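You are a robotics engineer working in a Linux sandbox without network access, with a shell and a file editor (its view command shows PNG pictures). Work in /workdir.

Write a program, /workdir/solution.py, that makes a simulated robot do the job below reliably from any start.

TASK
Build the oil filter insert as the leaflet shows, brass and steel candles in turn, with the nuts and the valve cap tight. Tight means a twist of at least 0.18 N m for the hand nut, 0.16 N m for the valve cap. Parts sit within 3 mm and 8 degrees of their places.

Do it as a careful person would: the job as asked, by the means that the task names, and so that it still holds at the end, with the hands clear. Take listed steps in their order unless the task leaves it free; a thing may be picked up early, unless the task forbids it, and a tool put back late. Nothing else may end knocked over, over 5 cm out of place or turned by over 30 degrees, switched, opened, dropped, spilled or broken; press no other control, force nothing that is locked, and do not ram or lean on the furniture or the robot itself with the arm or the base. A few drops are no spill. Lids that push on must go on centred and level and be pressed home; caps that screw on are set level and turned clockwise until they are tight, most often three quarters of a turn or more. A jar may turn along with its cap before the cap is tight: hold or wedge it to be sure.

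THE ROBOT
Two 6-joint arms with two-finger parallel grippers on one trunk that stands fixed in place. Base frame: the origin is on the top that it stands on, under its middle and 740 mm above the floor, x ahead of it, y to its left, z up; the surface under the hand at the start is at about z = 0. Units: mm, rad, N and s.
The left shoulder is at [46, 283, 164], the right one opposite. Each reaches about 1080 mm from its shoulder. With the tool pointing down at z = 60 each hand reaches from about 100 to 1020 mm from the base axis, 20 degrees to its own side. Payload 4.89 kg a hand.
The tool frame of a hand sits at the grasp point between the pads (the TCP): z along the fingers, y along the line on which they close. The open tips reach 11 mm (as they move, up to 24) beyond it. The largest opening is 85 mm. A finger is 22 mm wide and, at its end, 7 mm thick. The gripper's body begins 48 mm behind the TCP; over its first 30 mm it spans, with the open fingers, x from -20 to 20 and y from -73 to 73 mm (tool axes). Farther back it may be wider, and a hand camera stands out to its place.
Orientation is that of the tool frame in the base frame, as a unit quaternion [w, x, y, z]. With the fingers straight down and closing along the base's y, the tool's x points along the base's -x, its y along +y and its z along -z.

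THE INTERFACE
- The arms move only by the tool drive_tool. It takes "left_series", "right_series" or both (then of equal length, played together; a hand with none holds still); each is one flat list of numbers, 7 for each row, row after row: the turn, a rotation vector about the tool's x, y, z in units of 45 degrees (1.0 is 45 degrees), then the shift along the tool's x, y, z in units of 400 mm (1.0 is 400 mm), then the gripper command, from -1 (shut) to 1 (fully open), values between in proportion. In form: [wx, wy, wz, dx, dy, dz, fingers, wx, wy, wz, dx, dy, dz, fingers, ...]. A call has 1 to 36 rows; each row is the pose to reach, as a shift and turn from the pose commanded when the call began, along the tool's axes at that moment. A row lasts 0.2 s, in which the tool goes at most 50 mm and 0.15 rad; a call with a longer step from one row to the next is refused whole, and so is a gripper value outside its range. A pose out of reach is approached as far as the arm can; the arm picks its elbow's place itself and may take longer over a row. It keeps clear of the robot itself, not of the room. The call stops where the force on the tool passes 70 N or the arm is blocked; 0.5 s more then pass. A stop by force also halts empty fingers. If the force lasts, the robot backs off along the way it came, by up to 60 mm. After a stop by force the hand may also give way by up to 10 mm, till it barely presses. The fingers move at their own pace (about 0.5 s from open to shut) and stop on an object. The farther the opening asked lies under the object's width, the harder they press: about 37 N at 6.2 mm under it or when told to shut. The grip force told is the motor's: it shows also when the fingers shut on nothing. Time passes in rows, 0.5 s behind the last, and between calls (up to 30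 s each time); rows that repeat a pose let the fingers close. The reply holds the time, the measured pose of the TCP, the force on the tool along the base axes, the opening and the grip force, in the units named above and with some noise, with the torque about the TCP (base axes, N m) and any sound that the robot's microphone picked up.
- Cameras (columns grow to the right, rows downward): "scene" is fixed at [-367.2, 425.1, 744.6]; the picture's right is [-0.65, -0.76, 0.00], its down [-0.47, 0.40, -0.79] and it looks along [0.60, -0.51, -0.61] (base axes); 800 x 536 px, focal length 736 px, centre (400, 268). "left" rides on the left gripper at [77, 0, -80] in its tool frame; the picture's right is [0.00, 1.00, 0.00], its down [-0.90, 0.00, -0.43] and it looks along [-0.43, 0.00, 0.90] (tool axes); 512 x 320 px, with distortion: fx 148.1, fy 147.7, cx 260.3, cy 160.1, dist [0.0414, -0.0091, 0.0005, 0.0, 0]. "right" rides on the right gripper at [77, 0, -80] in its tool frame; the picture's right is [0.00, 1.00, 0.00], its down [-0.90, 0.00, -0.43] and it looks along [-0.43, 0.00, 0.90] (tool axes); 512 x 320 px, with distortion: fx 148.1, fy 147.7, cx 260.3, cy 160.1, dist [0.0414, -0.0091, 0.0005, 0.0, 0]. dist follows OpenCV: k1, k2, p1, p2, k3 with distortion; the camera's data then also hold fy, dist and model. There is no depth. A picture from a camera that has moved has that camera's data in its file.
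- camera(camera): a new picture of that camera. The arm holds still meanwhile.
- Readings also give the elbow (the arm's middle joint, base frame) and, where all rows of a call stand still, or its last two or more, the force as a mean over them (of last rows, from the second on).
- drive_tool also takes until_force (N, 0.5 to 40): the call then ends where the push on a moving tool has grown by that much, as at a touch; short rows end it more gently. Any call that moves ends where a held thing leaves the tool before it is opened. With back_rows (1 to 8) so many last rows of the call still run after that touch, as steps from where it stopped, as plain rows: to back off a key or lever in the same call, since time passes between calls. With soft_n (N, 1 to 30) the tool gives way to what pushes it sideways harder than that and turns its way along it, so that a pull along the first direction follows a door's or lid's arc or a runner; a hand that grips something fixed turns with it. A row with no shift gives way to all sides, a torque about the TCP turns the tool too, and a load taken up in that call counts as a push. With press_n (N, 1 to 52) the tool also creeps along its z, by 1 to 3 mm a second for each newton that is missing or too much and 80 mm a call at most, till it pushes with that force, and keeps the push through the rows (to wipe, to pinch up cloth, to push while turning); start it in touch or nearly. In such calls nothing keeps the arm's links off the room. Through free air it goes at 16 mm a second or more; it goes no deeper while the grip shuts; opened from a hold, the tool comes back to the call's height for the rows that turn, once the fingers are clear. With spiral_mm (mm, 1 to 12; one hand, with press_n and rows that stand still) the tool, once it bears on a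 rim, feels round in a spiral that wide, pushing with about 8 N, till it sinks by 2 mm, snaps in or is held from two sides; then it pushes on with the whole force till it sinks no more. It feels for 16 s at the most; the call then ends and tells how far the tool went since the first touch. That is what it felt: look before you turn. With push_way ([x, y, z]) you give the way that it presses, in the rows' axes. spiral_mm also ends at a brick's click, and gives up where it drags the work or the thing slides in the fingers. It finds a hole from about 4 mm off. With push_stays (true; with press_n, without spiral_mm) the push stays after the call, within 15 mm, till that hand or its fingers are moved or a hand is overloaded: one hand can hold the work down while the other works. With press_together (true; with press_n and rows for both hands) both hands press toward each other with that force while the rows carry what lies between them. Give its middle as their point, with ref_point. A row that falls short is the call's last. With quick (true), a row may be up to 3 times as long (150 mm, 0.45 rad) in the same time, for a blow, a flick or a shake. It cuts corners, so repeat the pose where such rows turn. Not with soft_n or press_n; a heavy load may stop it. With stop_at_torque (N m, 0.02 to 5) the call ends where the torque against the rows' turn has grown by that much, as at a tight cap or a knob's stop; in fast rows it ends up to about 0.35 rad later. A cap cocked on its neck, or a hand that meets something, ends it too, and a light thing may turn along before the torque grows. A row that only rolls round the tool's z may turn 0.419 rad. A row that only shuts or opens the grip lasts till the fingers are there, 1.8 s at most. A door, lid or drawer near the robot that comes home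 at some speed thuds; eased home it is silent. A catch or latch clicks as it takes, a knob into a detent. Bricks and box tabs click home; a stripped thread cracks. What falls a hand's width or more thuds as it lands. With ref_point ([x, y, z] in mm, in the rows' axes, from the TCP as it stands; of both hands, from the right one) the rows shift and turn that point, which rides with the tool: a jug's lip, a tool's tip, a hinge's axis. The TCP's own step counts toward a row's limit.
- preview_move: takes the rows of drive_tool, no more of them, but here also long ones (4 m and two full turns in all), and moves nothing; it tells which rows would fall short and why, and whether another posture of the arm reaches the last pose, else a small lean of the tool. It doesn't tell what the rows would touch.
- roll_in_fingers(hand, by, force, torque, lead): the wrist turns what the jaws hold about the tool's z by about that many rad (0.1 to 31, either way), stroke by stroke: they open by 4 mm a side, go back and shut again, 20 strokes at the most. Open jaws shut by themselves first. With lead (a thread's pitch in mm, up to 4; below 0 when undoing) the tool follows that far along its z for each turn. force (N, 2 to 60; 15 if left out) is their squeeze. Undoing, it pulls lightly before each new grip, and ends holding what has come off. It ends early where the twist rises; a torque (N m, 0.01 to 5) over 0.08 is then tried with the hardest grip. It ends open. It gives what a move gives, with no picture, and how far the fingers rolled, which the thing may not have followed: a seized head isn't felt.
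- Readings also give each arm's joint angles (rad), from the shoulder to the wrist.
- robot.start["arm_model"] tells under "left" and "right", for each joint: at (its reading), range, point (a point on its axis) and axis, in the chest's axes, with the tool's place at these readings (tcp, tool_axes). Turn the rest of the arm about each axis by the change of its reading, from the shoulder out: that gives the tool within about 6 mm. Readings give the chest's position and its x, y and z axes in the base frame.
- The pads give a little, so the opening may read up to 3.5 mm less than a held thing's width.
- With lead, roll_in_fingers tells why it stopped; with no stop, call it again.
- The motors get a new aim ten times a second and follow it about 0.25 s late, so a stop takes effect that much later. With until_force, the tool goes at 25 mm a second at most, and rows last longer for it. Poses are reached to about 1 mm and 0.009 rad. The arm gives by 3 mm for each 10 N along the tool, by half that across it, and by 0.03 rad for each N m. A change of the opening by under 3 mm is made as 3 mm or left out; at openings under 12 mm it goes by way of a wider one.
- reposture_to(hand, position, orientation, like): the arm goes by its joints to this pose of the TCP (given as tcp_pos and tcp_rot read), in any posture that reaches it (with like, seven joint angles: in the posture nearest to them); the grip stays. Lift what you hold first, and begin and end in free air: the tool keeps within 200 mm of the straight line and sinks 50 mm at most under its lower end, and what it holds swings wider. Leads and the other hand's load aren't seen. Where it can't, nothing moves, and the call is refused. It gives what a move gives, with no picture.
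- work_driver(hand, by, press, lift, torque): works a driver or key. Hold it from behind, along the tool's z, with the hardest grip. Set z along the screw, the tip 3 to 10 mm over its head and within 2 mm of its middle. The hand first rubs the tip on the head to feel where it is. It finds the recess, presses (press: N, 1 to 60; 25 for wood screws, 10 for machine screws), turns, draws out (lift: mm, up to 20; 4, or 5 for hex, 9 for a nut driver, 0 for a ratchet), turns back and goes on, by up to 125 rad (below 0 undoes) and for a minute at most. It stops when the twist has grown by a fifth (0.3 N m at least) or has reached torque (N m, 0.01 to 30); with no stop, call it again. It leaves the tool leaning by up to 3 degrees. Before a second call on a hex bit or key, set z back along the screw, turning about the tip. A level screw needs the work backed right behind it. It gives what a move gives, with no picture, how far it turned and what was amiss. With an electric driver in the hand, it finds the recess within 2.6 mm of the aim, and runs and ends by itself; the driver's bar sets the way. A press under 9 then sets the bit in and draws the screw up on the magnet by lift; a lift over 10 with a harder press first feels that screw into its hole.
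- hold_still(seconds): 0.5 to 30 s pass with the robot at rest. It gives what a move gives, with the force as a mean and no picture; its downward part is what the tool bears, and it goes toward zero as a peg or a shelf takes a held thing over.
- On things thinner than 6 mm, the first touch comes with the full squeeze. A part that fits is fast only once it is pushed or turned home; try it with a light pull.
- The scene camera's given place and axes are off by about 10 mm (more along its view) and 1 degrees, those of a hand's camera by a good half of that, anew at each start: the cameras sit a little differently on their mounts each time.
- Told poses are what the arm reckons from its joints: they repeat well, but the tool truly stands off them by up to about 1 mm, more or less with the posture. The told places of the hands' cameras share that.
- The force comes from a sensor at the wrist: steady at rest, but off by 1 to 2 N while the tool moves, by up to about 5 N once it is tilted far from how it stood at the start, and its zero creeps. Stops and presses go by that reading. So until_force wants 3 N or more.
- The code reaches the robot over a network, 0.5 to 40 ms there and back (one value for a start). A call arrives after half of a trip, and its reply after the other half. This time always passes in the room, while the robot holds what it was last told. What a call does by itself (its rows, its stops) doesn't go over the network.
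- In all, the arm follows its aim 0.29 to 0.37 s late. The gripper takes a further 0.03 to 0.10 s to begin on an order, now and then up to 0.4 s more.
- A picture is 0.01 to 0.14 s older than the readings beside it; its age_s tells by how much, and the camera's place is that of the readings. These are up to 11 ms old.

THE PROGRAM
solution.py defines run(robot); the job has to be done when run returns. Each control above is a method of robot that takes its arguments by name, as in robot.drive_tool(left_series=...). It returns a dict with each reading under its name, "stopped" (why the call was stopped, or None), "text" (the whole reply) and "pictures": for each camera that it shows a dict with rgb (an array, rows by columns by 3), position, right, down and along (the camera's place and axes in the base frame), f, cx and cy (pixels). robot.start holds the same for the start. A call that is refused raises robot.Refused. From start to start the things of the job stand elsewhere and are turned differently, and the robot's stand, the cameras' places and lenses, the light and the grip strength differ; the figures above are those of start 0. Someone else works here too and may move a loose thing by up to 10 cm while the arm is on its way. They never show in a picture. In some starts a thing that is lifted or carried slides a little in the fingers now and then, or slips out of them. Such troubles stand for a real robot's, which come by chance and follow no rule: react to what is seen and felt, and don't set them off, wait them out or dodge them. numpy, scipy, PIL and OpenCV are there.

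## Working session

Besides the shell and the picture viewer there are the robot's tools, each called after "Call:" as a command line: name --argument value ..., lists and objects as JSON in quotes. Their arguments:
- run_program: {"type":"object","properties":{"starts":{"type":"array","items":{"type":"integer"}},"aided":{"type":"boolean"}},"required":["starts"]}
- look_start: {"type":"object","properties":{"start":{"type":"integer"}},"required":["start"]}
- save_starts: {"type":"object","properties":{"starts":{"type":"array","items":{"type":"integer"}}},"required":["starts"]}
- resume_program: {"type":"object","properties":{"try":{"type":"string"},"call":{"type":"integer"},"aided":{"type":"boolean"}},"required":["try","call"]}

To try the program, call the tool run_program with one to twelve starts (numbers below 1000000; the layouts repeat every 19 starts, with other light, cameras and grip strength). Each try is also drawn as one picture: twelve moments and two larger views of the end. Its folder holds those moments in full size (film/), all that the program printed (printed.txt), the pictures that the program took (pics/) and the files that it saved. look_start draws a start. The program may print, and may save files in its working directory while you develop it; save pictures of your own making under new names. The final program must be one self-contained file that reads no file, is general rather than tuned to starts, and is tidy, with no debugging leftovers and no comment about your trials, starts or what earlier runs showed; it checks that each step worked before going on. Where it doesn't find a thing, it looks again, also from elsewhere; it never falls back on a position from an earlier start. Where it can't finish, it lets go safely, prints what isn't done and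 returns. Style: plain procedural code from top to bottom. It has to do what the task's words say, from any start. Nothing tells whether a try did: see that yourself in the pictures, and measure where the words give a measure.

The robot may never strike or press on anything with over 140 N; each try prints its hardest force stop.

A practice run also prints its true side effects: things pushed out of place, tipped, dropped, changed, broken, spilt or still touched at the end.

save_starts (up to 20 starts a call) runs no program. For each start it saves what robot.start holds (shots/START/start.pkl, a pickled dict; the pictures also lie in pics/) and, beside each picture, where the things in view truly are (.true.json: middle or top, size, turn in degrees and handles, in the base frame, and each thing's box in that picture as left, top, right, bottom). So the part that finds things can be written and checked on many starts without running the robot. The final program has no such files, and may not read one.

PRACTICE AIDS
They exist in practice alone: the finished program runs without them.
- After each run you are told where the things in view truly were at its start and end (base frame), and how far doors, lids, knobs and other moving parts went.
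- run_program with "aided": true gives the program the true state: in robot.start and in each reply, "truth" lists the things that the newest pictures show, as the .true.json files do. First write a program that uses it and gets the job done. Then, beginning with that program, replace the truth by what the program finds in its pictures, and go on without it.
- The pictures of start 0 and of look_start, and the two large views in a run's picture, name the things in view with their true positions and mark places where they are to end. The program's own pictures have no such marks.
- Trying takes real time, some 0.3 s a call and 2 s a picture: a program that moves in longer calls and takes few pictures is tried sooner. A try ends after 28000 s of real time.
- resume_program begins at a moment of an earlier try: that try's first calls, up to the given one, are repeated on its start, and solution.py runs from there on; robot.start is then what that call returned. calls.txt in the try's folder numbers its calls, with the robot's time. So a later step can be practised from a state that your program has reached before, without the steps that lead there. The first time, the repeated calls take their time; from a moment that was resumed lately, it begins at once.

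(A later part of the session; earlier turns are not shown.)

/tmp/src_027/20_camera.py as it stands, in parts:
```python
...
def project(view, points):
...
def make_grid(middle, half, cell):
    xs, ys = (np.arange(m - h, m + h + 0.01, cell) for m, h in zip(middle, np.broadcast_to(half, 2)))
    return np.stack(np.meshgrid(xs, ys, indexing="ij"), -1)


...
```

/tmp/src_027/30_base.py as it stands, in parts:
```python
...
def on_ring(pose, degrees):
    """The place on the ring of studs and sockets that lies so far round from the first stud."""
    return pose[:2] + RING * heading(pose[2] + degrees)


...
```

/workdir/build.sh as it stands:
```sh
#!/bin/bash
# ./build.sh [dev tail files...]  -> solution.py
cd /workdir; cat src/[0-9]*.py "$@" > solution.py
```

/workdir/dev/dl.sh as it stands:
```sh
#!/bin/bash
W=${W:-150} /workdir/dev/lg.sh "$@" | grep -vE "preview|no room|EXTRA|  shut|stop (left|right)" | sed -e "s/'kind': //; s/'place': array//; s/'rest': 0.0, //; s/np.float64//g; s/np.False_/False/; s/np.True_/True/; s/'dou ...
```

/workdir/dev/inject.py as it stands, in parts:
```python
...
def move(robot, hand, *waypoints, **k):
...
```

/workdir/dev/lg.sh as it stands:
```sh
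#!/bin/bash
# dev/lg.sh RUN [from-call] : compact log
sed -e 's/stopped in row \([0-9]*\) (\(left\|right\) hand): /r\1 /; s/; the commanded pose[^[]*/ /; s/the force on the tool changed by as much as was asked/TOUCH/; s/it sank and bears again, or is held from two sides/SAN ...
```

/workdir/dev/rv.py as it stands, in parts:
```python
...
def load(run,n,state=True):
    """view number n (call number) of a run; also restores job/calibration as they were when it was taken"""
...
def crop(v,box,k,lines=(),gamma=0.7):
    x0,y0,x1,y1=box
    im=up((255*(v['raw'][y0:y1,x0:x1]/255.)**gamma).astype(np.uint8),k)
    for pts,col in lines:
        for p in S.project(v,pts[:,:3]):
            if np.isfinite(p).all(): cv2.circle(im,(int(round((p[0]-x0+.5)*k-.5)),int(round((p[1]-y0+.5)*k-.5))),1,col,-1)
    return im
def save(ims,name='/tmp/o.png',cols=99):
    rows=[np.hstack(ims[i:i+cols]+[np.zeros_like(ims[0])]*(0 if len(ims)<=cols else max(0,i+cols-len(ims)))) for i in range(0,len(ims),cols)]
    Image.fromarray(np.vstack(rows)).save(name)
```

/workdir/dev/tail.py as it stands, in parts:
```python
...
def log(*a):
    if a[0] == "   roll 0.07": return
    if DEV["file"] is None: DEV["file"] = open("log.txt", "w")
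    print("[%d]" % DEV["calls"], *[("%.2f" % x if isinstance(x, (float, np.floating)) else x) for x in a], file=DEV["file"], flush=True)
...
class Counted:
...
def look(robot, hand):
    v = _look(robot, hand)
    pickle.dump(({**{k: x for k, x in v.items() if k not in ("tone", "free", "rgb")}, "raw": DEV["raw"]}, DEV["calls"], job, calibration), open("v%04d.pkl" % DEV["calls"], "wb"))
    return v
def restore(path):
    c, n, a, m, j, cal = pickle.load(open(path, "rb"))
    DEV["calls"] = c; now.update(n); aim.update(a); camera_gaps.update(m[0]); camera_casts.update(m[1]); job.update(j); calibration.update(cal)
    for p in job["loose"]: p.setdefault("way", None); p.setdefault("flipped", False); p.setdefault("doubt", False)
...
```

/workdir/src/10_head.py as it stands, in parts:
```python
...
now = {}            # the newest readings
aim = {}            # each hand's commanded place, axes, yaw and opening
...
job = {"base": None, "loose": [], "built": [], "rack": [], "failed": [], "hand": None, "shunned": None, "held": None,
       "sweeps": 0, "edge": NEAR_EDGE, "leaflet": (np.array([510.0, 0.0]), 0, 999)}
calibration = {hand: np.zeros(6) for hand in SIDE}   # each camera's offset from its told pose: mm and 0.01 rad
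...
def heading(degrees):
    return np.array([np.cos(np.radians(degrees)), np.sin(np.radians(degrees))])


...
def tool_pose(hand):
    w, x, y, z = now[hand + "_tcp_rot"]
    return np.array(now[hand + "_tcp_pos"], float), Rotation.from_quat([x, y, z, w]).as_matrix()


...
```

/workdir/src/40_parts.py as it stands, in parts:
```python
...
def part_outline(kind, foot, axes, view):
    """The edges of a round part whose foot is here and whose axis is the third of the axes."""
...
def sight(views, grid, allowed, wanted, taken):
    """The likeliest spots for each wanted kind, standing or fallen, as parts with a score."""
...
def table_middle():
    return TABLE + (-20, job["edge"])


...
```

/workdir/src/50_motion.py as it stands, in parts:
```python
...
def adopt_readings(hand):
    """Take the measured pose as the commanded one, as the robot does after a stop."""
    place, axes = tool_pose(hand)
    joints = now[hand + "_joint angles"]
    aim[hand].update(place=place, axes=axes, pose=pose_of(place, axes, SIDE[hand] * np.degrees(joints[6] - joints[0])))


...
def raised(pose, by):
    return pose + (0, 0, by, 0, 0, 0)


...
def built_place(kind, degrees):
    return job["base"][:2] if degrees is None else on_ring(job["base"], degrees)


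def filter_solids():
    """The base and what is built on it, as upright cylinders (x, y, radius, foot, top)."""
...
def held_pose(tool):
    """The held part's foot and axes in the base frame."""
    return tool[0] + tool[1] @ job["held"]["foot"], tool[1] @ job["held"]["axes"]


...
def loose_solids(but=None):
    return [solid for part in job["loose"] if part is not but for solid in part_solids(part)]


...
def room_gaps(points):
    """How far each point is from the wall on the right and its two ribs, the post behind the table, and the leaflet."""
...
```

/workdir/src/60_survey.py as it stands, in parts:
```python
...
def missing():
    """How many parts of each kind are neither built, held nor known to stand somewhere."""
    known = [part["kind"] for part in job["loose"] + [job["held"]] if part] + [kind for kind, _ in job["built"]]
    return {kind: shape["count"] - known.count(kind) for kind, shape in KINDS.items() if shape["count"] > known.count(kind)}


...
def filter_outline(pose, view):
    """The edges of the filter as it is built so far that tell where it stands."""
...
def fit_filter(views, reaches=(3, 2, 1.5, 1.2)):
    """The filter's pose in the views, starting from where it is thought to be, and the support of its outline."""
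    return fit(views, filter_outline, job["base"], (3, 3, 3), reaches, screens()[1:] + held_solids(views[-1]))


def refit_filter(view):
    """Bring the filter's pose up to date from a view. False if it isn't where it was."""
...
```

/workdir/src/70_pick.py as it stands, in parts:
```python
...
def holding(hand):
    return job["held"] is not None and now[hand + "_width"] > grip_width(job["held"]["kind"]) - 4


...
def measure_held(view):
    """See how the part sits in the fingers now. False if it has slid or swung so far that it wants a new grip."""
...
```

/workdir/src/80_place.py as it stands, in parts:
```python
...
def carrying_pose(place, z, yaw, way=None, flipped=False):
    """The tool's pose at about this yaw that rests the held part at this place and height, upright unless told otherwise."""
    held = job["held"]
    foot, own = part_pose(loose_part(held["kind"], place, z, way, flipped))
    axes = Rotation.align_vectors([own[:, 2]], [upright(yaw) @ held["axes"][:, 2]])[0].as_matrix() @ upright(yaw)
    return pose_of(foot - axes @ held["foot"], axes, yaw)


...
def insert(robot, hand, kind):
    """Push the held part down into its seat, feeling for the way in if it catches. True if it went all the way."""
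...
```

View /tmp/o.png

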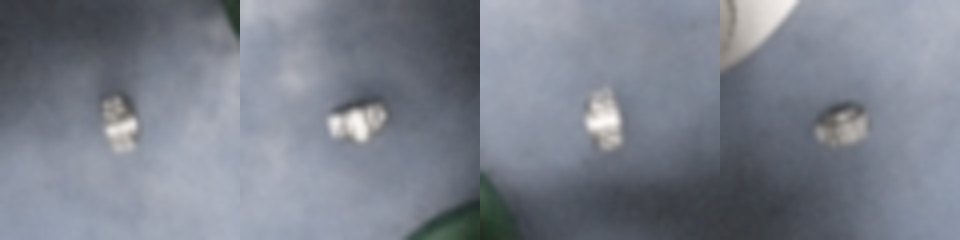

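```bash
cd /workdir; cat > dev/t_false.py <<'EOF'
# top sightings of short parts at each "stock" event of a run, as if one of each were missing
import sys; sys.path.insert(0,'/workdir/dev')
from rv import *
S.log=lambda *a: None
for run in sys.argv[1:]:
    d=f'/workdir/runs/{run}'
    ns=sorted(int(os.path.basename(p)[1:5]) for p in glob.glob(d+'/v*.pkl'))
    ev=[int(m.group(1)) for m in re.finditer(r'\[(\d+)\] stock',open(d+'/log.txt').read())][1:]
    done=0
    for e in ev:
        grp=[n for n in ns if n<=e][::-1]; g=[grp[0]]
        for n in grp[1:]:
            if g[-1]-n<=4: g.append(n)
            else: break
        g=g[::-1]; g=g[-14:] if len(g)>10 else g[-4:]
        if len(g)>10:
            done+=1
            if done>3: continue
        vs=[load(run,n) for n in g]
        middle,half=(S.table_middle(),S.TABLE) if len(g)>10 else (np.mean([v['tool'][0][:2] for v in vs],0),135)
        grid=S.make_grid(middle,np.add(half,45),1.5)
        free=S.room_gaps(np.insert(grid.reshape(-1,2),2,0,axis=1)).reshape(grid.shape[:2])>5
        allowed=(abs(grid-middle)<=half).all(2)&free&(abs(grid-S.table_middle())<S.TABLE).all(2)
        out=list(S.sight(vs,grid,allowed,{k:1 for k in('nut','poppet','spring','cap','washer')},S.filter_solids()[:1]+S.loose_solids()))
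        out.sort(key=lambda s:-s[1]); top=[]
        for p,s in out:
            if s>0.15 and not any(np.linalg.norm(p['place']-q['place'])<20 for q,_ in top): top.append((p,s))
        print(run[4:],e,len(g),list(S.missing()),'|',' '.join('%s%s(%d,%d)%.2f'%(p['kind'][:3],'' if p['way'] is None else '~',*p['place'],s) for p,s in top[:4]),flush=True)
EOF
(python dev/t_false.py 029_start17 029_start2 029_start0 029_start9 > /tmp/f1.txt &  python dev/t_false.py 029_start16 029_start14 029_start12 029_start7 029_start5 > /tmp/f2.txt; wait); cat /tmp/f1.txt /tmp/f2.txt | cut -c1-170
```

```text
start17 103 4 ['magnet'] | nut~(379,-220)0.48 nut~(409,-265)0.48 was(447,-217)0.35 pop~(401,-245)0.30
start17 196 4 ['brass candle'] | spr(410,99)0.42 nut~(354,49)0.38 spr~(372,73)0.28 was(414,-45)0.22
start17 271 4 ['brass candle'] | was(446,-216)0.41 nut~(469,-308)0.33 spr(509,-245)0.32 spr~(479,-285)0.26
start17 366 4 ['steel candle'] | pop~(219,-209)0.36 was(173,-147)0.27 pop~(206,-194)0.25
start17 496 4 ['spacer'] | was(441,-57)0.33 was(416,-42)0.24 was(457,-41)0.20 pop~(380,-78)0.19
start17 574 4 ['washer'] | was(449,-192)0.56 was(364,-61)0.31 was(418,-51)0.27 was(460,-49)0.25
start17 732 4 ['nut'] | pop(242,0)0.36 was(370,-50)0.16
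start17 852 14 ['nut'] | was(55,8)0.33 nut~(-16,-416)0.26 nut~(-9,414)0.24 nut(510,-710)0.23
start17 895 14 ['nut'] | was(55,9)0.26 was(249,-2)0.25 was(417,-44)0.21 was(442,-57)0.21
start17 938 14 ['nut'] | was(55,9)0.38 was(248,1)0.29 nut~(-1,-404)0.28 was(248,-170)0.24
start2 178 4 ['steel candle'] | pop(269,-49)0.36 pop~(213,0)0.33 was(319,-66)0.26 pop~(227,-14)0.22
start2 293 4 ['spacer'] | pop~(245,308)0.21 was(339,352)0.19
start2 571 4 ['nut'] | nut(474,305)0.78
start2 696 4 ['poppet'] | nut~(64,-1)0.22 pop~(29,30)0.17 nut~(40,0)0.16
start2 739 14 ['poppet'] | pop~(532,702)0.29 was(55,-5)0.28 nut~(-11,422)0.26 nut~(554,704)0.25
start2 782 14 ['poppet'] | pop~(525,703)0.31 nut~(562,704)0.28 was(434,146)0.23 was(-20,429)0.22
start2 825 14 ['poppet'] | was(515,698)0.31 was(55,-4)0.30 nut~(562,704)0.30 nut~(-5,403)0.28
start0 141 4 ['brass candle'] | spr(234,-23)0.33 was(328,15)0.26 nut~(309,45)0.22 spr~(251,-43)0.17
start0 182 4 ['brass candle'] | spr(233,-22)0.31 spr~(263,-47)0.19 nut~(244,-70)0.15
start0 203 4 ['brass candle'] | spr(233,-22)0.31 pop~(158,-94)0.21 spr~(251,-43)0.19 was(223,-116)0.16
start0 246 14 ['brass candle'] | spr(233,-22)0.31 was(55,9)0.29 was(529,-715)0.27 nut~(-17,-416)0.25
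start0 289 14 ['brass candle'] | was(55,8)0.35 spr(234,-21)0.31 was(455,-81)0.26 nut(96,381)0.23
start0 402 4 ['steel candle'] | was(451,-140)0.26 was(431,-69)0.24 pop~(370,-170)0.24 was(448,-192)0.22
start0 446 14 ['steel candle'] | nut~(299,-334)0.37 was(55,7)0.35 pop~(3,-358)0.23 was(455,-81)0.23
start0 520 4 ['spacer'] | was(427,-59)0.29 nut~(302,67)0.24 nut(301,45)0.15
start0 615 4 ['plate'] | was(446,-233)0.35 was(456,-139)0.26 was(450,-195)0.25 pop~(366,-356)0.24
start0 723 4 ['washer'] | was(445,-99)0.50 pop~(460,-228)0.24 was(445,-59)0.23 nut~(430,-224)0.21
start0 781 4 ['washer'] | was(459,-358)0.66 was(447,-231)0.30 was(467,-251)0.24 was(429,-243)0.21
start0 1044 4 ['cap'] | cap(166,-85)0.81 nut~(188,-82)0.23 pop~(68,11)0.21 was(299,-196)0.21
start9 179 4 ['steel candle'] | pop(498,-136)0.39 was(464,-103)0.37 was(431,-168)0.35 was(464,-64)0.29
start9 256 4 ['steel candle'] | nut~(356,-214)0.33 was(464,-103)0.33 was(464,-40)0.32 nut(411,-157)0.30
start9 363 4 ['plate'] | was(113,-382)0.29 pop~(171,-338)0.24 pop~(155,-214)0.22 nut~(234,-230)0.22
start9 404 4 ['plate'] | was(426,330)0.25 nut~(504,243)0.23 nut~(467,218)0.23 was(443,74)0.23
start9 481 4 ['washer'] | was(368,178)0.70 was(439,70)0.27 was(464,55)0.24 was(480,69)0.24
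start9 543 4 ['nut'] | nut(245,156)0.91 pop~(216,52)0.19
start9 777 4 ['poppet'] | pop(224,258)0.47
start16 103 4 ['magnet'] | nut~(489,-316)0.47 nut~(484,-262)0.47 nut~(486,-295)0.36 was(459,-157)0.34
start16 216 4 ['brass candle'] | spr(106,77)0.42 pop~(176,56)0.34 spr~(149,60)0.28 spr~(128,67)0.22
start16 310 4 ['steel candle'] | nut~(275,-187)0.24 was(242,-148)0.20 was(153,-201)0.17 pop~(272,-163)0.17
start16 356 4 ['steel candle'] | nut~(169,-152)0.30 nut~(144,-83)0.29 pop~(142,-122)0.28
start16 400 14 ['steel candle'] | was(162,-150)0.31 was(59,8)0.30 nut~(-13,409)0.28 was(138,-72)0.28
start16 644 4 ['plate'] | was(247,-350)0.28 was(430,-171)0.25 was(342,-325)0.24 pop~(313,-297)0.24
start16 694 4 ['washer'] | was(197,-62)0.23 was(222,-9)0.23 was(365,-45)0.23
start16 773 14 ['washer'] | pop~(-16,424)0.25 nut(99,377)0.21 nut~(22,-34)0.20 was(445,15)0.18
start16 816 14 ['washer'] | pop~(0,396)0.28 was(1,-411)0.26 was(59,6)0.25 pop~(104,364)0.20
start14 121 4 ['magnet'] | nut~(144,30)0.52 nut~(183,-6)0.51 spr~(331,51)0.34 pop~(165,5)0.32
start14 274 4 ['steel candle'] | was(495,-305)0.52 pop(518,-201)0.27 was(448,-101)0.27 was(474,-171)0.25
start14 351 4 ['steel candle'] | nut(445,-410)0.30 pop~(363,-425)0.28 was(475,-267)0.27 was(347,-328)0.24
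start14 461 4 ['spacer'] | was(415,75)0.27 was(425,96)0.26 nut(390,102)0.18 nut~(514,10)0.15
start14 569 4 ['washer'] | was(494,-304)0.60 was(476,-265)0.25 pop~(408,-166)0.20 was(455,-279)0.18
start14 590 4 ['washer'] | was(494,-304)0.60 pop~(407,-171)0.22 pop~(488,-264)0.22 was(455,-279)0.19
start14 630 4 ['washer'] | was(464,-371)0.61 was(476,-266)0.30 was(346,-326)0.24 was(495,-282)0.20
start14 830 4 ['nut'] | nut(169,26)0.91 pop~(163,-111)0.21 was(60,9)0.15
start14 1043 4 ['poppet'] | pop(309,37)0.89 was(142,-132)0.18 nut~(299,-118)0.15
start12 122 4 ['brass candle'] | pop~(297,16)0.32 nut~(379,-23)0.31 spr~(309,-43)0.30 was(463,-78)0.28
start12 385 4 ['plate'] | was(383,-401)0.21 nut~(471,-346)0.20 was(397,-437)0.18 pop~(390,-354)0.16
start12 462 4 ['washer'] | was(387,-240)0.41 pop~(477,-81)0.26 was(380,-207)0.25 pop~(461,-237)0.25
start12 514 4 ['washer'] | was(420,-302)0.69 was(473,-240)0.27 was(452,-256)0.22 was(491,-255)0.19
start7 121 4 ['brass candle'] | spr(361,100)0.52 pop~(291,126)0.36 was(354,146)0.27 pop~(211,80)0.24
start7 216 4 ['brass candle'] | pop~(196,31)0.35 spr~(173,32)0.26 spr~(143,25)0.25 pop~(343,165)0.18
start7 354 4 ['spacer'] | was(475,68)0.32 was(450,84)0.30 nut(432,182)0.22 pop~(286,114)0.17
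start7 430 4 ['spacer'] | was(476,66)0.27 was(475,-43)0.25 was(452,82)0.21 pop~(400,6)0.20
start7 488 4 ['plate'] | pop~(211,-228)0.31 was(231,-347)0.28 pop~(252,-245)0.26 was(160,-328)0.25
start7 551 4 ['washer'] | was(447,-76)0.63 pop~(464,65)0.25 was(381,50)0.25 was(476,4)0.24
start7 610 4 ['washer'] | was(363,-157)0.57 was(291,-99)0.23 was(475,-89)0.23 was(451,-103)0.19
start7 1695 4 ['poppet'] | pop(428,260)0.85 was(449,86)0.36
start7 1824 4 ['cap'] | cap(343,294)0.73 was(445,85)0.21
start5 118 4 ['magnet'] | nut~(387,-165)0.45 nut~(388,-111)0.41 was(470,-40)0.27 was(455,4)0.23
start5 232 4 ['brass candle'] | spr(50,66)0.42 pop~(113,30)0.36 spr~(92,44)0.30 was(55,3)0.25
start5 276 14 ['brass candle'] | spr(49,66)0.32 spr(100,33)0.30 was(56,6)0.30 nut~(-16,409)0.29
start5 319 14 ['brass candle', 'washer'] | nut~(113,25)0.40 was(56,5)0.34 spr(51,67)0.32 was(280,-193)0.32
start5 362 14 ['brass candle', 'washer'] | nut~(113,24)0.38 spr(50,67)0.37 was(462,-73)0.31 was(56,4)0.30
```

```bash
cd /workdir; echo "== 5"; dev/dl.sh 029_start5 210 370 | cut -c1-160 | head -24; echo "== 11"; dev/dl.sh 029_start11 195 320 | cut -c1-160 | head -14; echo "== 16"; dev/dl.sh 029_start16 655 780 | grep -v "seen\|roll" | cut -c1-170 | head -30; ls runs/029_start5/film | tr '\n' ' '
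```

```text
== 5
[211] seen [0.34 0.1 ] None 0.95
[213] shut 22.00 43.30 [-0.63 -0. 93.1 ]
[215] place brass candle 280 139 gap 8.90
[218] INJECT brass candle 4 [165. -9. 251.1] [('magnet co', [309.0, -67.0, 45.0], 180), ('brass fil', [76.0, 50.0, 11.0], 90), ('thick was', [466.0, -
[220] DROPPED
[232] found brass candle [80.91 48.23] 0.00 147.14 0.70
[232] stock: missing {}
[232] NO GRASP brass candle
[276] GONE {'washer', ([ 465.85, -126.64]), 'rest': 14.0, 'way': None, 'flipped': False, } [ 463.93 -123.57] 0.26
[276] GONE {'washer', ([466.97, -71.82]), 'rest': 14.0, 'way': None, 'flipped': False, } [467.87 -69.52] 0.30
[276] found brass candle [80.78 47.63] 0.00 147.65 0.62
[276] stock: missing {'washer': 2}
[276] NO GRASP brass candle
[319] found brass candle [81.19 48.03] 0.00 147.26 0.64
[319] stock: missing {'washer': 2}
[319] NO GRASP brass candle
[362] found brass candle [80.7 47.62] 0.00 147.53 0.64
[362] stock: missing {'washer': 2}
[362] NO GRASP brass candle
== 11
[196] seen [0.07 0.04] None 0.80
[198] shut 22.00 42.60 [ 0.33 0. 93. ]
[200] place brass candle 280 -112 gap 10.20
[203] INJECT brass candle 4 [265.6 40.1 250.8] [('brass fil', [190.0, -45.0, 11.0], 90)]
[205] DROPPED
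[217] found brass candle [192.66 -41.02] 0.00 233.17 0.62
[217] stock: missing {}
[218] grasp brass candle [192.66 -41.02] 233.17 right [ 53.17 0. -16. ] 34.00 score -4.51 refused 0
[220] seen [0.05 0.34] 233.56 0.82
[222] seen [ 0.26 -0.04] 233.41 0.89
[223] PICK FAILED False 33.90
[238] found brass candle [192.41 -41.11] 0.00 233.14 0.63
[238] stock: missing {}
[240] grasp brass candle [192.41 -41.11] 233.14 left [-126.86 0. 16. ] 34.00 score -5.91 refused 0
== 16
[656] held plate [-2.1 -0.31 -0.12 -0.05 -0.23 0.27] 0.93 other [-2.74 -0.33 4.93 0.4 5.74 0.03] 0.51
[656] filter [-0.16 -0.41 -0.07] 0.97
[658] off [278.72 -76.76 131.82]
[659] first [278.31 -76.53 127.02] [-0.6, -0.6, -1.2]
[660] SPIRAL r3 SANK [278.27 -78.1 100.53] [-0.1, -0.4, -1.7] 1012.60
[664] seated plate [278.89 -76.91 100. ] 0.98
[664] filter [-0.68 1. 0.27] 0.85
[664] == checkpoint cp11.pkl clock 1016.20 real 976
[665] grasp washer [468.12 -23.68] None left [-94.64 0. 0. ] 34.00 score 10.63 refused 0
[671] shut 22.10 24.10 [ 0.67 -0. 22.7 ]
[673] place washer 0 -88 gap 1.70
[675] held washer [-0.68 -0.38 -1.86 0. -0.11 0. ] 0.72 other [-0.68 -0.38 -1.86 0. -0.11 0. ] 0
[675] filter [ 0.32 0.29 -0.35] 0.81
[676] off [272.61 -20.2 131.16]
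[677] first [273.11 -20.1 127.96] [-0.3, -0.1, -0.1]
[678] SPIRAL r3 the held thing left the tool [272.07 -19.83 119.96] [0.7, -0.6, 1.3] 1041.70
[682] seated washer [272.84 -19.91 106. ] 0.23
[682] DROPPED
[694] stock: missing {'washer': 1}
[695] grasp washer [ 461.24 -133.65] None left [87.15 0. 0. ] 34.00 score 9.86 refused 0
[701] shut 22.10 24.30 [-0.4 0. 23.3]
[703] place washer 0 -68 gap 2.50
[705] held washer [-0.75 -0.26 -2.09 0. -0.18 0. ] 0.64 other [-0.75 -0.26 -2.09 0. -0.18 0. ] 0
[705] filter [-0.18 -0.11 0.64] 0.79
[706] off [272.13 -20.6 130.99]
[707] first [271.19 -20.58 112.99] [-5.2, 0.3, 5.8]
[708] second [271.13 -20.7 112.99] [-0.8, -0.4, 1.5]
[712] seated washer [272.04 -20.09 106. ] 0.93
[712] filter [-0.1 0.19 -0.34] 0.78
[712] == checkpoint cp12.pkl clock 1088.70 real 1075
00_0s.png 01_27s.png 02_63s.png 03_94s.png 04_150s.png 05_181s.png 06_248s.png 07_314s.png 08_383s.png 09_486s.png 10_639s.png 11_753s.png 
```

```bash
cd /workdir; python - <<'EOF'
from PIL import Image; import glob, numpy as np
ims=[]
for r in ('029_start5','029_start11'):
    f=sorted(glob.glob(f'runs/{r}/film/*'))[-1]; im=Image.open(f).convert('RGB'); print(f,im.size); ims.append(np.array(im.resize((700,469))))
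Image.fromarray(np.hstack(ims)).save('/tmp/o.png')
EOF
```

```text
runs/029_start5/film/11_753s.png (640, 400)
runs/029_start11/film/11_614s.png (640, 400)
```

View /tmp/o.png

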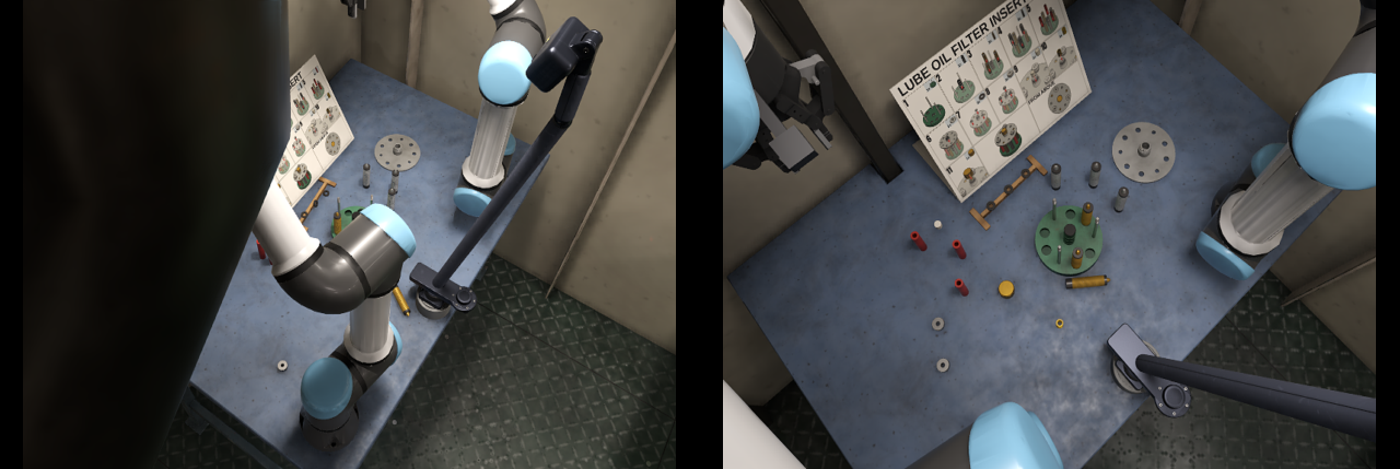

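```bash
cd /workdir; python - <<'EOF'
import glob,re,collections
st=collections.defaultdict(list)
for d in sorted(glob.glob('runs/02[1-9]_start*')):
    L=open(d+'/log.txt').read().split('\n')
    for i,l in enumerate(L):
        m=re.match(r'\[(\d+)\] place (\D+?) (\S+) (\S+) gap',l)
        if not m: continue
        blk=[]
        for k in L[i+1:i+25]:
            if 'checkpoint' in k or ' grasp ' in k: break
            blk.append(k)
        t='\n'.join(blk)
        if ' first ' not in t: continue
        sp='SPIRAL' in t; bad='DROPPED' in t or 'PLACE FAILED' in t or 'UNSEATED' in t
        st[m.group(2)].append((sp,bad))
        if m.group(2)=='washer' and sp:
            g=lambda key:[re.sub(r'\s+',' ',x.split(key)[1])[:75] for x in blk if key in x][:1]
            print(d[5:],m.group(1),'yaw',m.group(4),'held',g(' held washer')[0][:22],'first',g(' first')[0],'SP',re.sub(r'stopped in row \d \(\w+ hand\): ','',[x for x in blk if 'SPIRAL' in x][0].split('SPIRAL')[1])[:22],re.findall(r'\[[-\d. ]+\]',[x for x in blk if 'SPIRAL' in x][0])[-1],'BAD' if bad else '')
for k,v in st.items(): print(k,len(v),'spiral',sum(s for s,_ in v),'bad',sum(b for _,b in v))
EOF
```

```text
025_start23 306 yaw -72 held  [ 0.03 -0.08 0.21 -0. first  [306.7 -59.7 125.39] [-0.8, -0.7, 0.9] SP  it sank and bears aga [305.83 -60.41 105.89] 
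025_start32 293 yaw -107 held  [-0.47 -0.25 -1.17 0. first  [344.5 122.62 125.67] [0.1, -0.5, 0.5] SP  it sank and bears aga [344.15 122.7  109.07] 
025_start32 344 yaw 112 held  [-0.27 -0.13 -0.59 0. first  [352.79 25.52 126.49] [0.0, 0.0, 0.2] SP  it sank and bears aga [350.26  26.93 106.59] 
027_start48 344 yaw 112 held  [ 0.14 0. 0.4 -0. -0. first  [ 207.73 -167.49 123.7 ] [-1.1, 0.7, -1.0] SP  it sank and bears aga [ 206.78 -168.29  119.31] BAD
027_start51 410 yaw 13 held  [-0.09 -0.14 -0.25 -0 first  [264.86 69.64 124.84] [0.4, -1.1, 0.7] SP  it sank and bears aga [263.9   68.8  107.74] 
029_start16 673 yaw -88 held  [-0.68 -0.38 -1.86 0. first  [273.11 -20.1 127.96] [-0.3, -0.1, -0.1] SP  the held thing left t [272.07 -19.83 119.96] BAD
magnet 30 spiral 0 bad 0
brass candle 88 spiral 2 bad 0
steel candle 84 spiral 2 bad 0
spacer 84 spiral 1 bad 0
plate 29 spiral 2 bad 1
washer 84 spiral 6 bad 3
nut 74 spiral 4 bad 0
poppet 20 spiral 0 bad 0
spring 20 spiral 1 bad 0
cap 28 spiral 9 bad 9
```

```bash
cd /workdir; dev/dl.sh 029_start7 520 625 | grep -E "checkpoint|place washer|held washer|off |first|INJECT" | cut -c1-120; cat > dev/x.py <<'EOF'
def tilt(robot):
    tr = robot.camera(camera="scene").get("truth") or []
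    return [(t["centre"], t["tilt"]) for t in tr if "washer" in t["name"] and t["centre"][2] > 115]
PROBES = [(0, 0)] + [radius * heading(d) for radius, step in ((1.3, 60), (2.6, 30)) for d in range(0, 360, step)]
def run(robot):
    v, c, j, cal = pickle.load(open("/workdir/runs/029_start16/v0675.pkl", "rb"))
    restore("/workdir/runs/029_start16/cp11.pkl"); job.update(j); now.update(robot.start); robot = Counted(robot)
    hand = job["hand"]; aim[hand]["width"] = 0.0; now.update(robot.hold_still(seconds=0.5)); adopt_readings(hand)
    view = look(robot, hand); measure_held(view); refit_filter(view)
    home = carrying_pose(built_place("washer", 0), 131, aim[hand]["pose"][3])
    for e in [(0, 0)] + [1.6 * heading(d) for d in range(0, 360, 60)]:
        start = home + np.r_[e, 0, 0, 0, 0]
        move(robot, hand, raised(start, 6), start, step=4)
        for k, shift in enumerate(PROBES):
            over = start + np.r_[shift, 0, 0, 0, 0]
            ok = move(robot, hand, over, raised(over, -9), step=0.6, until_force=4)
            log("  probe", k, ok, held_pose(tool_pose(hand))[0] - np.r_[home[:2] * 0 + built_place("washer", 0), 0], now[hand + "_wrist_force"], now[hand + "_width"])
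            if ok or not holding(hand): break
        log("RESULT", np.array(e), k, ok, np.array(e) + shift, tilt(robot))
        if not holding(hand): break
        move(robot, hand, raised(aim[hand]["pose"], 15), step=2)
EOF
./build.sh dev/tail.py dev/x.py
```

```text
[520] first [309.63 22.96 110.61] [0.4, 0.7, -0.2]
[525] == checkpoint cp12.pkl clock 784.90 real 832
[534] place washer 120 40 gap 1.90
[537] INJECT washer 5 [443.3 -67. 182.5] []
[560] place washer 120 60 gap 1.70
[562] held washer [-0.01 0.28 0.11 0. 0.08 0. ] 0.74 other [-0.01 0.28 0.11 0. 0.08 0. ] 0
[563] off [300.07 -74.5 130.59]
[564] first [299.81 -73.29 110.7 ] [0.5, 1.2, 0.1]
[569] == checkpoint cp13.pkl clock 840.70 real 900
[593] place washer 240 164 gap 3.10
[596] INJECT washer 6 [ 384. -126.4 183. ] [('spacer tu', [389.0, -33.0, 61.0], 180), ('thick was', [364.0, -158.0, 2.0]
[620] place washer 240 164 gap 3.10
[622] held washer [ 0.03 -0.12 0.11 -0.01 0. 0. ] 0.68 other [ 0.03 -0.12 0.11 -0.01 0. 0. ] 0
[623] off [388.52 -33.09 131.59]
[624] first [388.47 -32.88 111.19] [-0.2, 0.2, 0.9]
```

Call:
resume_program --try "029_start16" --call 674 --aided true

```text
start 16: the program ran to its end; ended at 1398 s after 111 calls; force stops 0; side effects: cf washer0 is still touched; picture: runs/033_start16/film.png
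truly, at the start (base frame, mm): filter base middle [277.0, -76.0, 63.0], turned 6.0 degrees; magnet core middle [479.0, -235.0, 35.0], turned -31.0 degrees; brass filter candle middle [186.0, 59.0, 50.0], turned -89.0 degrees; steel filter candle middle [165.0, -189.0, 50.0], turned -88.0 degrees; brass filter candle middle [283.0, 82.0, 50.0], turned -66.0 degrees; steel filter candle middle [262.0, -202.0, 50.0], turned -95.0 degrees; brass filter candle middle [401.0, 65.0, 50.0], turned -109.0 degrees; steel filter candle middle [375.0, -221.0, 50.0], turned -94.0 degrees; spacer tube middle [457.0, 115.0, 39.0], turned -72.0 degrees; thick washer middle [467.0, -24.0, 16.0], turned -94.0 degrees; spacer tube middle [507.0, 160.0, 39.0], turned -107.0 degrees; thick washer middle [464.0, -79.0, 16.0], turned -94.0 degrees; spacer tube middle [458.0, 261.0, 39.0], turned -57.0 degrees; thick washer middle [460.0, -134.0, 16.0], turned -94.0 degrees; filter top plate middle [298.0, -361.0, 17.0], turned 115.0 degrees; valve poppet middle [408.0, 114.0, 8.0], turned 120.0 degrees
truly, at the end (base frame, mm): filter base middle [277.0, -76.0, 63.0], turned 6.0 degrees; brass filter candle middle [331.0, -61.0, 60.0], turned 9.0 degrees; steel filter candle middle [308.0, -30.0, 60.0], turned -178.0 degrees; brass filter candle middle [264.0, -131.0, 60.0], turned 45.0 degrees; steel filter candle middle [301.0, -127.0, 60.0], turned -139.0 degrees; brass filter candle middle [237.0, -37.0, 60.0], turned -104.0 degrees; steel filter candle middle [221.0, -73.0, 60.0], turned -62.0 degrees; spacer tube middle [271.0, -20.0, 61.0], turned -98.0 degrees; thick washer middle [271.0, -20.0, 138.0], turned -76.0 degrees; thick washer middle [464.0, -79.0, 16.0], turned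 -94.0 degrees; thick washer middle [460.0, -134.0, 16.0], turned -94.0 degrees; filter top plate middle [277.0, -75.0, 117.0], turned 126.0 degrees; valve poppet middle [408.0, 114.0, 8.0], turned 120.0 degrees; valve spring middle [210.0, 147.0, 10.0], turned 122.0 degrees; hand nut middle [396.0, -114.0, 7.0], turned 21.0 degrees; hand nut middle [136.0, -142.0, 7.0], turned 169.0 degrees
```

```bash
cd /workdir; grep -v "stop \|EXTRA" runs/033_start16/log.txt | sed 's/  */ /g' | cut -c1-150
```

```text
[666] held washer [-0.66 -0.38 -1.82 0. -0.11 0. ] 0.72 other [-0.66 -0.38 -1.82 0. -0.11 0. ] 0
[666] filter [ 0.12 0.1 -0.2 ] 0.83
[668] probe 0 False [ 0.03 -0.24 128.62] [-0.7, -0.2, 1.0] 21.60
[669] probe 1 False [ 0.78 0.05 128.42] [-0.4, -0.5, 0.4] 21.60
[670] probe 2 False [ 0.73 1.06 128.72] [-0.3, -0.5, 0.8] 21.60
[671] probe 3 False [ -0.37 1.29 128.32] [-0.3, -0.5, 1.0] 21.60
[672] probe 4 False [ -1.57 -0.51 127.02] [-0.5, -1.0, 0.5] 21.60
[673] probe 5 False [ -1.03 -0.78 127.42] [-0.7, -0.7, 0.4] 21.60
[674] probe 6 False [ 1.03 -0.46 128.52] [0.0, -0.4, 0.4] 21.60
[675] probe 7 False [ 2.73 -0.31 128.62] [-0.7, -0.8, 0.7] 21.60
[676] probe 8 False [ 2.13 1.49 128.52] [-0.6, -0.2, 0.9] 21.60
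[677] probe 9 False [ 1.07 2.36 128.62] [0.3, -0.5, 0.6] 21.60
[678] probe 10 False [ 0.53 2.64 128.52] [-0.4, -0.4, 0.7] 21.60
[679] probe 11 False [ -1.73 1.75 128.22] [-0.4, -0.2, 0.6] 21.60
[680] probe 12 False [ -1.73 1.85 128.22] [-0.5, -0.6, 0.5] 21.60
[681] probe 13 True [ -2.84 -0.87 122.62] [1.5, -1.7, -0.1] 21.60
[682] RESULT [0 0] 13 True [-2.6 0. ] [([270.0, -20.0, 123.0], 1)]
[685] probe 0 False [ 1.6 -0.47 128.42] [-0.6, -0.2, 0.8] 21.60
[686] probe 1 False [ 2.33 0.39 128.52] [-0.3, -0.4, 0.6] 21.60
[687] probe 2 False [ 2.53 1.06 128.42] [-0.4, -0.3, 0.4] 21.60
[688] probe 3 False [ 1.23 1.08 128.22] [-0.4, 0.3, 0.7] 21.60
[689] probe 4 False [ -0.98 -0.73 127.42] [-0.6, -0.7, 0.5] 21.60
[690] probe 5 False [ 1.68 -0.72 128.42] [-0.4, -0.2, 0.6] 21.60
[691] probe 6 False [ 2.57 -0.46 128.32] [-0.3, -0.3, 0.3] 21.60
[692] probe 7 False [ 4.5 -0.58 128.22] [-0.5, -0.6, 0.6] 21.60
[693] probe 8 False [ 3.2 1.32 128.32] [-0.4, -0.1, 0.5] 21.60
[694] probe 9 False [ 3. 2.22 128.22] [-0.7, -0.8, 0.7] 21.60
[695] probe 10 False [ 1.9 2.89 128.32] [-0.3, -0.3, 0.4] 21.60
[696] probe 11 False [ -0.07 2.65 128.32] [-0.1, -0.5, 0.3] 21.60
[697] probe 12 False [ -0.77 0.55 128.12] [-0.5, -0.4, 0.6] 21.60
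[698] probe 13 False [ -0.8 0.51 128.12] [-0.2, -0.5, 0.8] 21.60
[699] probe 14 False [ -1.23 -1.75 126.82] [-1.0, -0.4, 0.4] 21.60
[700] probe 15 False [ 1.4 -2.33 128.22] [0.1, -0.4, 0.3] 21.60
[701] probe 16 False [ 1.5 -2.43 128.22] [-0.7, -0.7, 0.1] 21.60
[702] probe 17 False [ 2.5 -2.13 128.12] [-0.2, -0.1, 0.6] 21.60
[703] probe 18 False [ 4.4 -1.23 128.32] [-0.4, -0.3, 0.3] 21.60
[704] RESULT [1.6 0. ] 18 False [ 3.85 -1.3 ] [([277.0, -20.0, 129.0], 1)]
[707] probe 0 False [ 0.7 1.87 128.32] [-0.2, -0.6, 0.9] 21.60
[708] probe 1 False [ 2.5 0.57 128.32] [-0.8, -0.4, 0.6] 21.60
[709] probe 2 False [ 1.2 2.77 128.22] [-0.1, -0.7, 1.0] 21.60
[710] probe 3 False [ 0.3 2.87 128.22] [0.0, -0.8, 0.6] 21.60
[711] probe 4 False [ -0.6 0.97 128.42] [-0.5, -0.1, 0.4] 21.60
[712] probe 5 False [ -0.6 0.97 128.42] [-0.6, -0.5, 0.5] 21.60
[713] probe 6 False [ 1.5 0.07 128.22] [-0.3, -0.6, 0.6] 21.60
[714] probe 7 False [ 3.4 0.97 128.02] [-0.2, -0.2, -0.3] 21.60
[715] probe 8 False [ 3.2 2.8 128.22] [-0.1, -0.4, 0.4] 21.60
[716] probe 9 False [ 2.3 3.77 128.22] [-0.3, -0.4, 0.2] 21.60
[717] probe 10 False [ 0.6 3.67 127.92] [-0.1, -0.1, 0.6] 21.60
[718] probe 11 False [ -0.3 3.67 128.12] [-0.1, -0.4, 0.0] 21.60
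[719] probe 12 False [ -1.5 2.57 127.92] [-0.4, 0.0, 0.7] 21.60
[720] probe 13 False [ -1.5 1.57 127.92] [-0.2, -0.4, 0.6] 21.60
[721] probe 14 False [ -1.5 -0.33 126.92] [-0.4, -0.7, 0.5] 21.60
[722] probe 15 False [ -1. -0.63 127.02] [-1.0, -1.0, 0.3] 21.60
[723] probe 16 False [ 1.4 -0.73 128.22] [-0.4, -0.1, 0.2] 21.60
[724] probe 17 False [ 2. -0.73 128.12] [-0.3, -0.3, 0.8] 21.60
[725] probe 18 False [ 2.7 -0.53 128.22] [0.0, -0.6, 0.1] 21.60
[726] RESULT [0.8 1.39] 18 False [3.05 0.09] [([276.0, -20.0, 129.0], 2)]
[729] probe 0 False [ -0.6 1.77 127.82] [-0.2, -0.3, 1.0] 21.60
[730] probe 1 False [ 0.45 1.03 127.92] [-0.4, -0.5, 0.5] 21.60
[731] probe 2 False [ -0.19 2.6 127.72] [-0.5, -0.4, 0.4] 21.60
[732] probe 3 False [ -1.19 2.3 127.82] [-0.3, -0.6, 0.6] 21.60
[733] probe 4 False [ -1.98 1.46 127.32] [-0.4, -0.5, 0.2] 21.60
[734] probe 5 False [ -1.81 -0.14 126.12] [0.1, -0.8, 0.2] 21.60
[735] probe 6 False [ -0.06 0.9 127.32] [-0.1, -0.5, 0.0] 21.60
[736] probe 7 False [ 1.91 1. 127.32] [-0.3, -0.4, 0.2] 21.60
[737] probe 8 False [ 0.89 3.1 127.32] [-0.1, -0.9, 0.9] 21.60
[738] probe 9 False [ 0.89 3.2 127.32] [-0.4, -0.7, 0.4] 21.60
[739] probe 10 False [ -0.99 4.6 127.02] [-0.3, -0.4, 0.8] 21.60
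[740] probe 11 False [ -1.96 3.7 127.12] [-0.4, -0.1, 0.4] 21.60
[741] probe 12 False [ -2.75 2.21 127.32] [-0.1, 0.1, 0.7] 21.60
[742] probe 13 False [ -3.53 1.3 127.32] [0.0, 0.0, 0.7] 21.60
[743] probe 14 False [ -2.93 0. 126.12] [0.3, -0.8, 0.3] 21.60
[744] probe 15 True [ -2.46 -0.93 122.42] [-0.1, -0.7, 0.3] 21.60
[745] RESULT [-0.8 1.39] 15 True [-2.1 -0.87] [([270.0, -20.0, 124.0], 6)]
[748] probe 0 False [ -1.56 -0.23 126.02] [0.0, -0.8, 0.8] 21.60
[749] probe 1 False [ -0.28 0.78 127.02] [-0.3, -0.4, 0.5] 21.60
[750] probe 2 False [ -0.86 0.31 126.52] [-0.4, -1.4, 0.7] 21.60
[751] probe 3 False [ -2.06 2.07 127.02] [0.3, -0.3, 0.4] 21.60
[752] probe 4 False [ -2.52 -0.42 126.02] [0.1, -0.9, 1.0] 21.60
[753] probe 5 True [ -2.66 -1.19 122.32] [-0.1, -0.9, 0.4] 21.60
[754] RESULT [-1.6 0. ] 5 True [-2.25 -1.13] [([270.0, -20.0, 123.0], 7)]
[757] probe 0 True [ -1.76 -1.29 122.12] [-0.7, -1.0, 0.2] 21.60
[758] RESULT [-0.8 -1.39] 0 True [-0.8 -1.39] [([271.0, -20.0, 123.0], 7)]
[761] probe 0 False [ -0.16 -0.73 127.02] [-0.8, -0.4, 0.4] 21.60
[762] probe 1 False [ 2.44 -1.89 127.72] [0.0, -0.3, 0.5] 21.60
[763] probe 2 False [ 1.72 -0.42 127.42] [0.0, -0.6, 0.5] 21.60
[764] probe 3 False [ 0.34 0.51 126.92] [-0.3, -0.3, 0.9] 21.60
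[765] probe 4 False [ -1.16 -1.29 126.12] [-0.4, -0.4, 0.4] 21.60
[766] probe 5 False [ 0.38 -3.32 127.82] [0.1, 0.0, 0.6] 21.60
[767] probe 6 False [ 1.94 -3.09 127.62] [-0.1, -0.1, 0.4] 21.60
[768] probe 7 False [ 3.14 -0.99 127.42] [-0.2, -0.4, 0.9] 21.60
[769] probe 8 False [ 3.32 0.35 127.22] [-0.6, -0.3, 0.3] 21.60
[770] probe 9 False [ 1.6 1.02 127.02] [0.0, -0.4, 0.9] 21.60
[771] probe 10 False [ 0.7 1.12 127.22] [-0.2, -0.7, 0.4] 21.60
[772] probe 11 False [ -0.1 0.92 127.02] [0.3, -0.3, 0.8] 21.60
[773] probe 12 True [ -2. -0.98 121.92] [-0.3, -0.9, 0.4] 21.60
[774] RESULT [ 0.8 -1.39] 12 True [-1.45 -0.09] [([271.0, -20.0, 123.0], 7)]
```

```bash
cd /workdir; dev/dl.sh 029_start16 | grep -E "calibrated" ; dev/dl.sh 029_start16 | grep -E "seated" | awk '{printf "%s %s %s %s %s| ", $1,$3,$4,$5,$6} NR%4==0{print ""}'; echo; ./build.sh dev/tail.py; cat > /tmp/a.py <<'EOF'
import sys; sys.path.insert(0,'/workdir/dev')
from rv import *
S.log=lambda *a: print(*a)
run='029_start16'
ims=[]
for n in (675,705):
    v=load(run,n); print(v['hand'],v['tool'][0],S.job['base'],S.calibration[v['hand']])
    S.measure_held(v)
    pose,s=S.fit_filter([v]); print(pose,s,S.on_ring(pose,0))
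    line=S.filter_outline(pose,v)[0]
    f,a=S.held_pose(v['tool']); l,w=S.part_outline('washer',f,a,v)
    c=S.project(v,np.r_[S.on_ring(pose,0),127][None])[0].round().astype(int)
    ims.append(crop(v,(c[0]-45,c[1]-50,c[0]+45,c[1]+35),8,[(line,(255,0,0)),(l[w>0],(0,255,0))]))
save(ims)
EOF
python /tmp/a.py
```

```text
[60] calibrated right [277.34 -76.42 96.16] 0.83 [-6.59 -5.05 -8.5 -0.43 -0.52 0.64]
[76] calibrated left [278.84 -76.67 96.1 ] 0.88 [ 0.81 10.47 -5.49 -0.36 0.37 0.57]
[152] magnet [277.41 -76.59 10.| [171] brass candle [237.28 -37.55| [190] brass candle [ 264.09| [265] brass candle [331.01 -60.99| 
[284] steel candle [221.37 -73.13| [329] steel candle [ 301.59| [449] steel candle [308.46 -30.39| [467] spacer [271.2 -21.04 22.| 
[505] spacer [ 233.62 -109.96| [617] spacer [330.04 -99.58 22.| [664] plate [278.89 -76.91 100.| [682] washer [272.84 -19.91 106.| 
[712] washer [272.04 -20.09 106.| [730] washer [ 233.1 -108.39| 
left [274.7  -17.3  180.38] [278.21 -75.91  96.17] [ 0.81 10.47 -5.49 -0.36  0.37  0.57]
  held washer [-0.68 -0.38 -1.86  0.   -0.11  0.  ] 0.7246376811594203 other [-0.68 -0.38 -1.86  0.   -0.11  0.  ] 0
[278.53 -75.62  95.83] 0.8129732492086771 [272.84 -19.91]
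left [273.63 -16.11 181.47] [278.53 -75.62  95.83] [ 0.81 10.47 -5.49 -0.36  0.37  0.57]
  held washer [-0.75 -0.26 -2.09  0.   -0.18  0.  ] 0.6376811594202898 other [-0.75 -0.26 -2.09  0.   -0.18  0.  ] 0
[278.35 -75.73  96.47] 0.7931155836771405 [272.04 -20.09]
```

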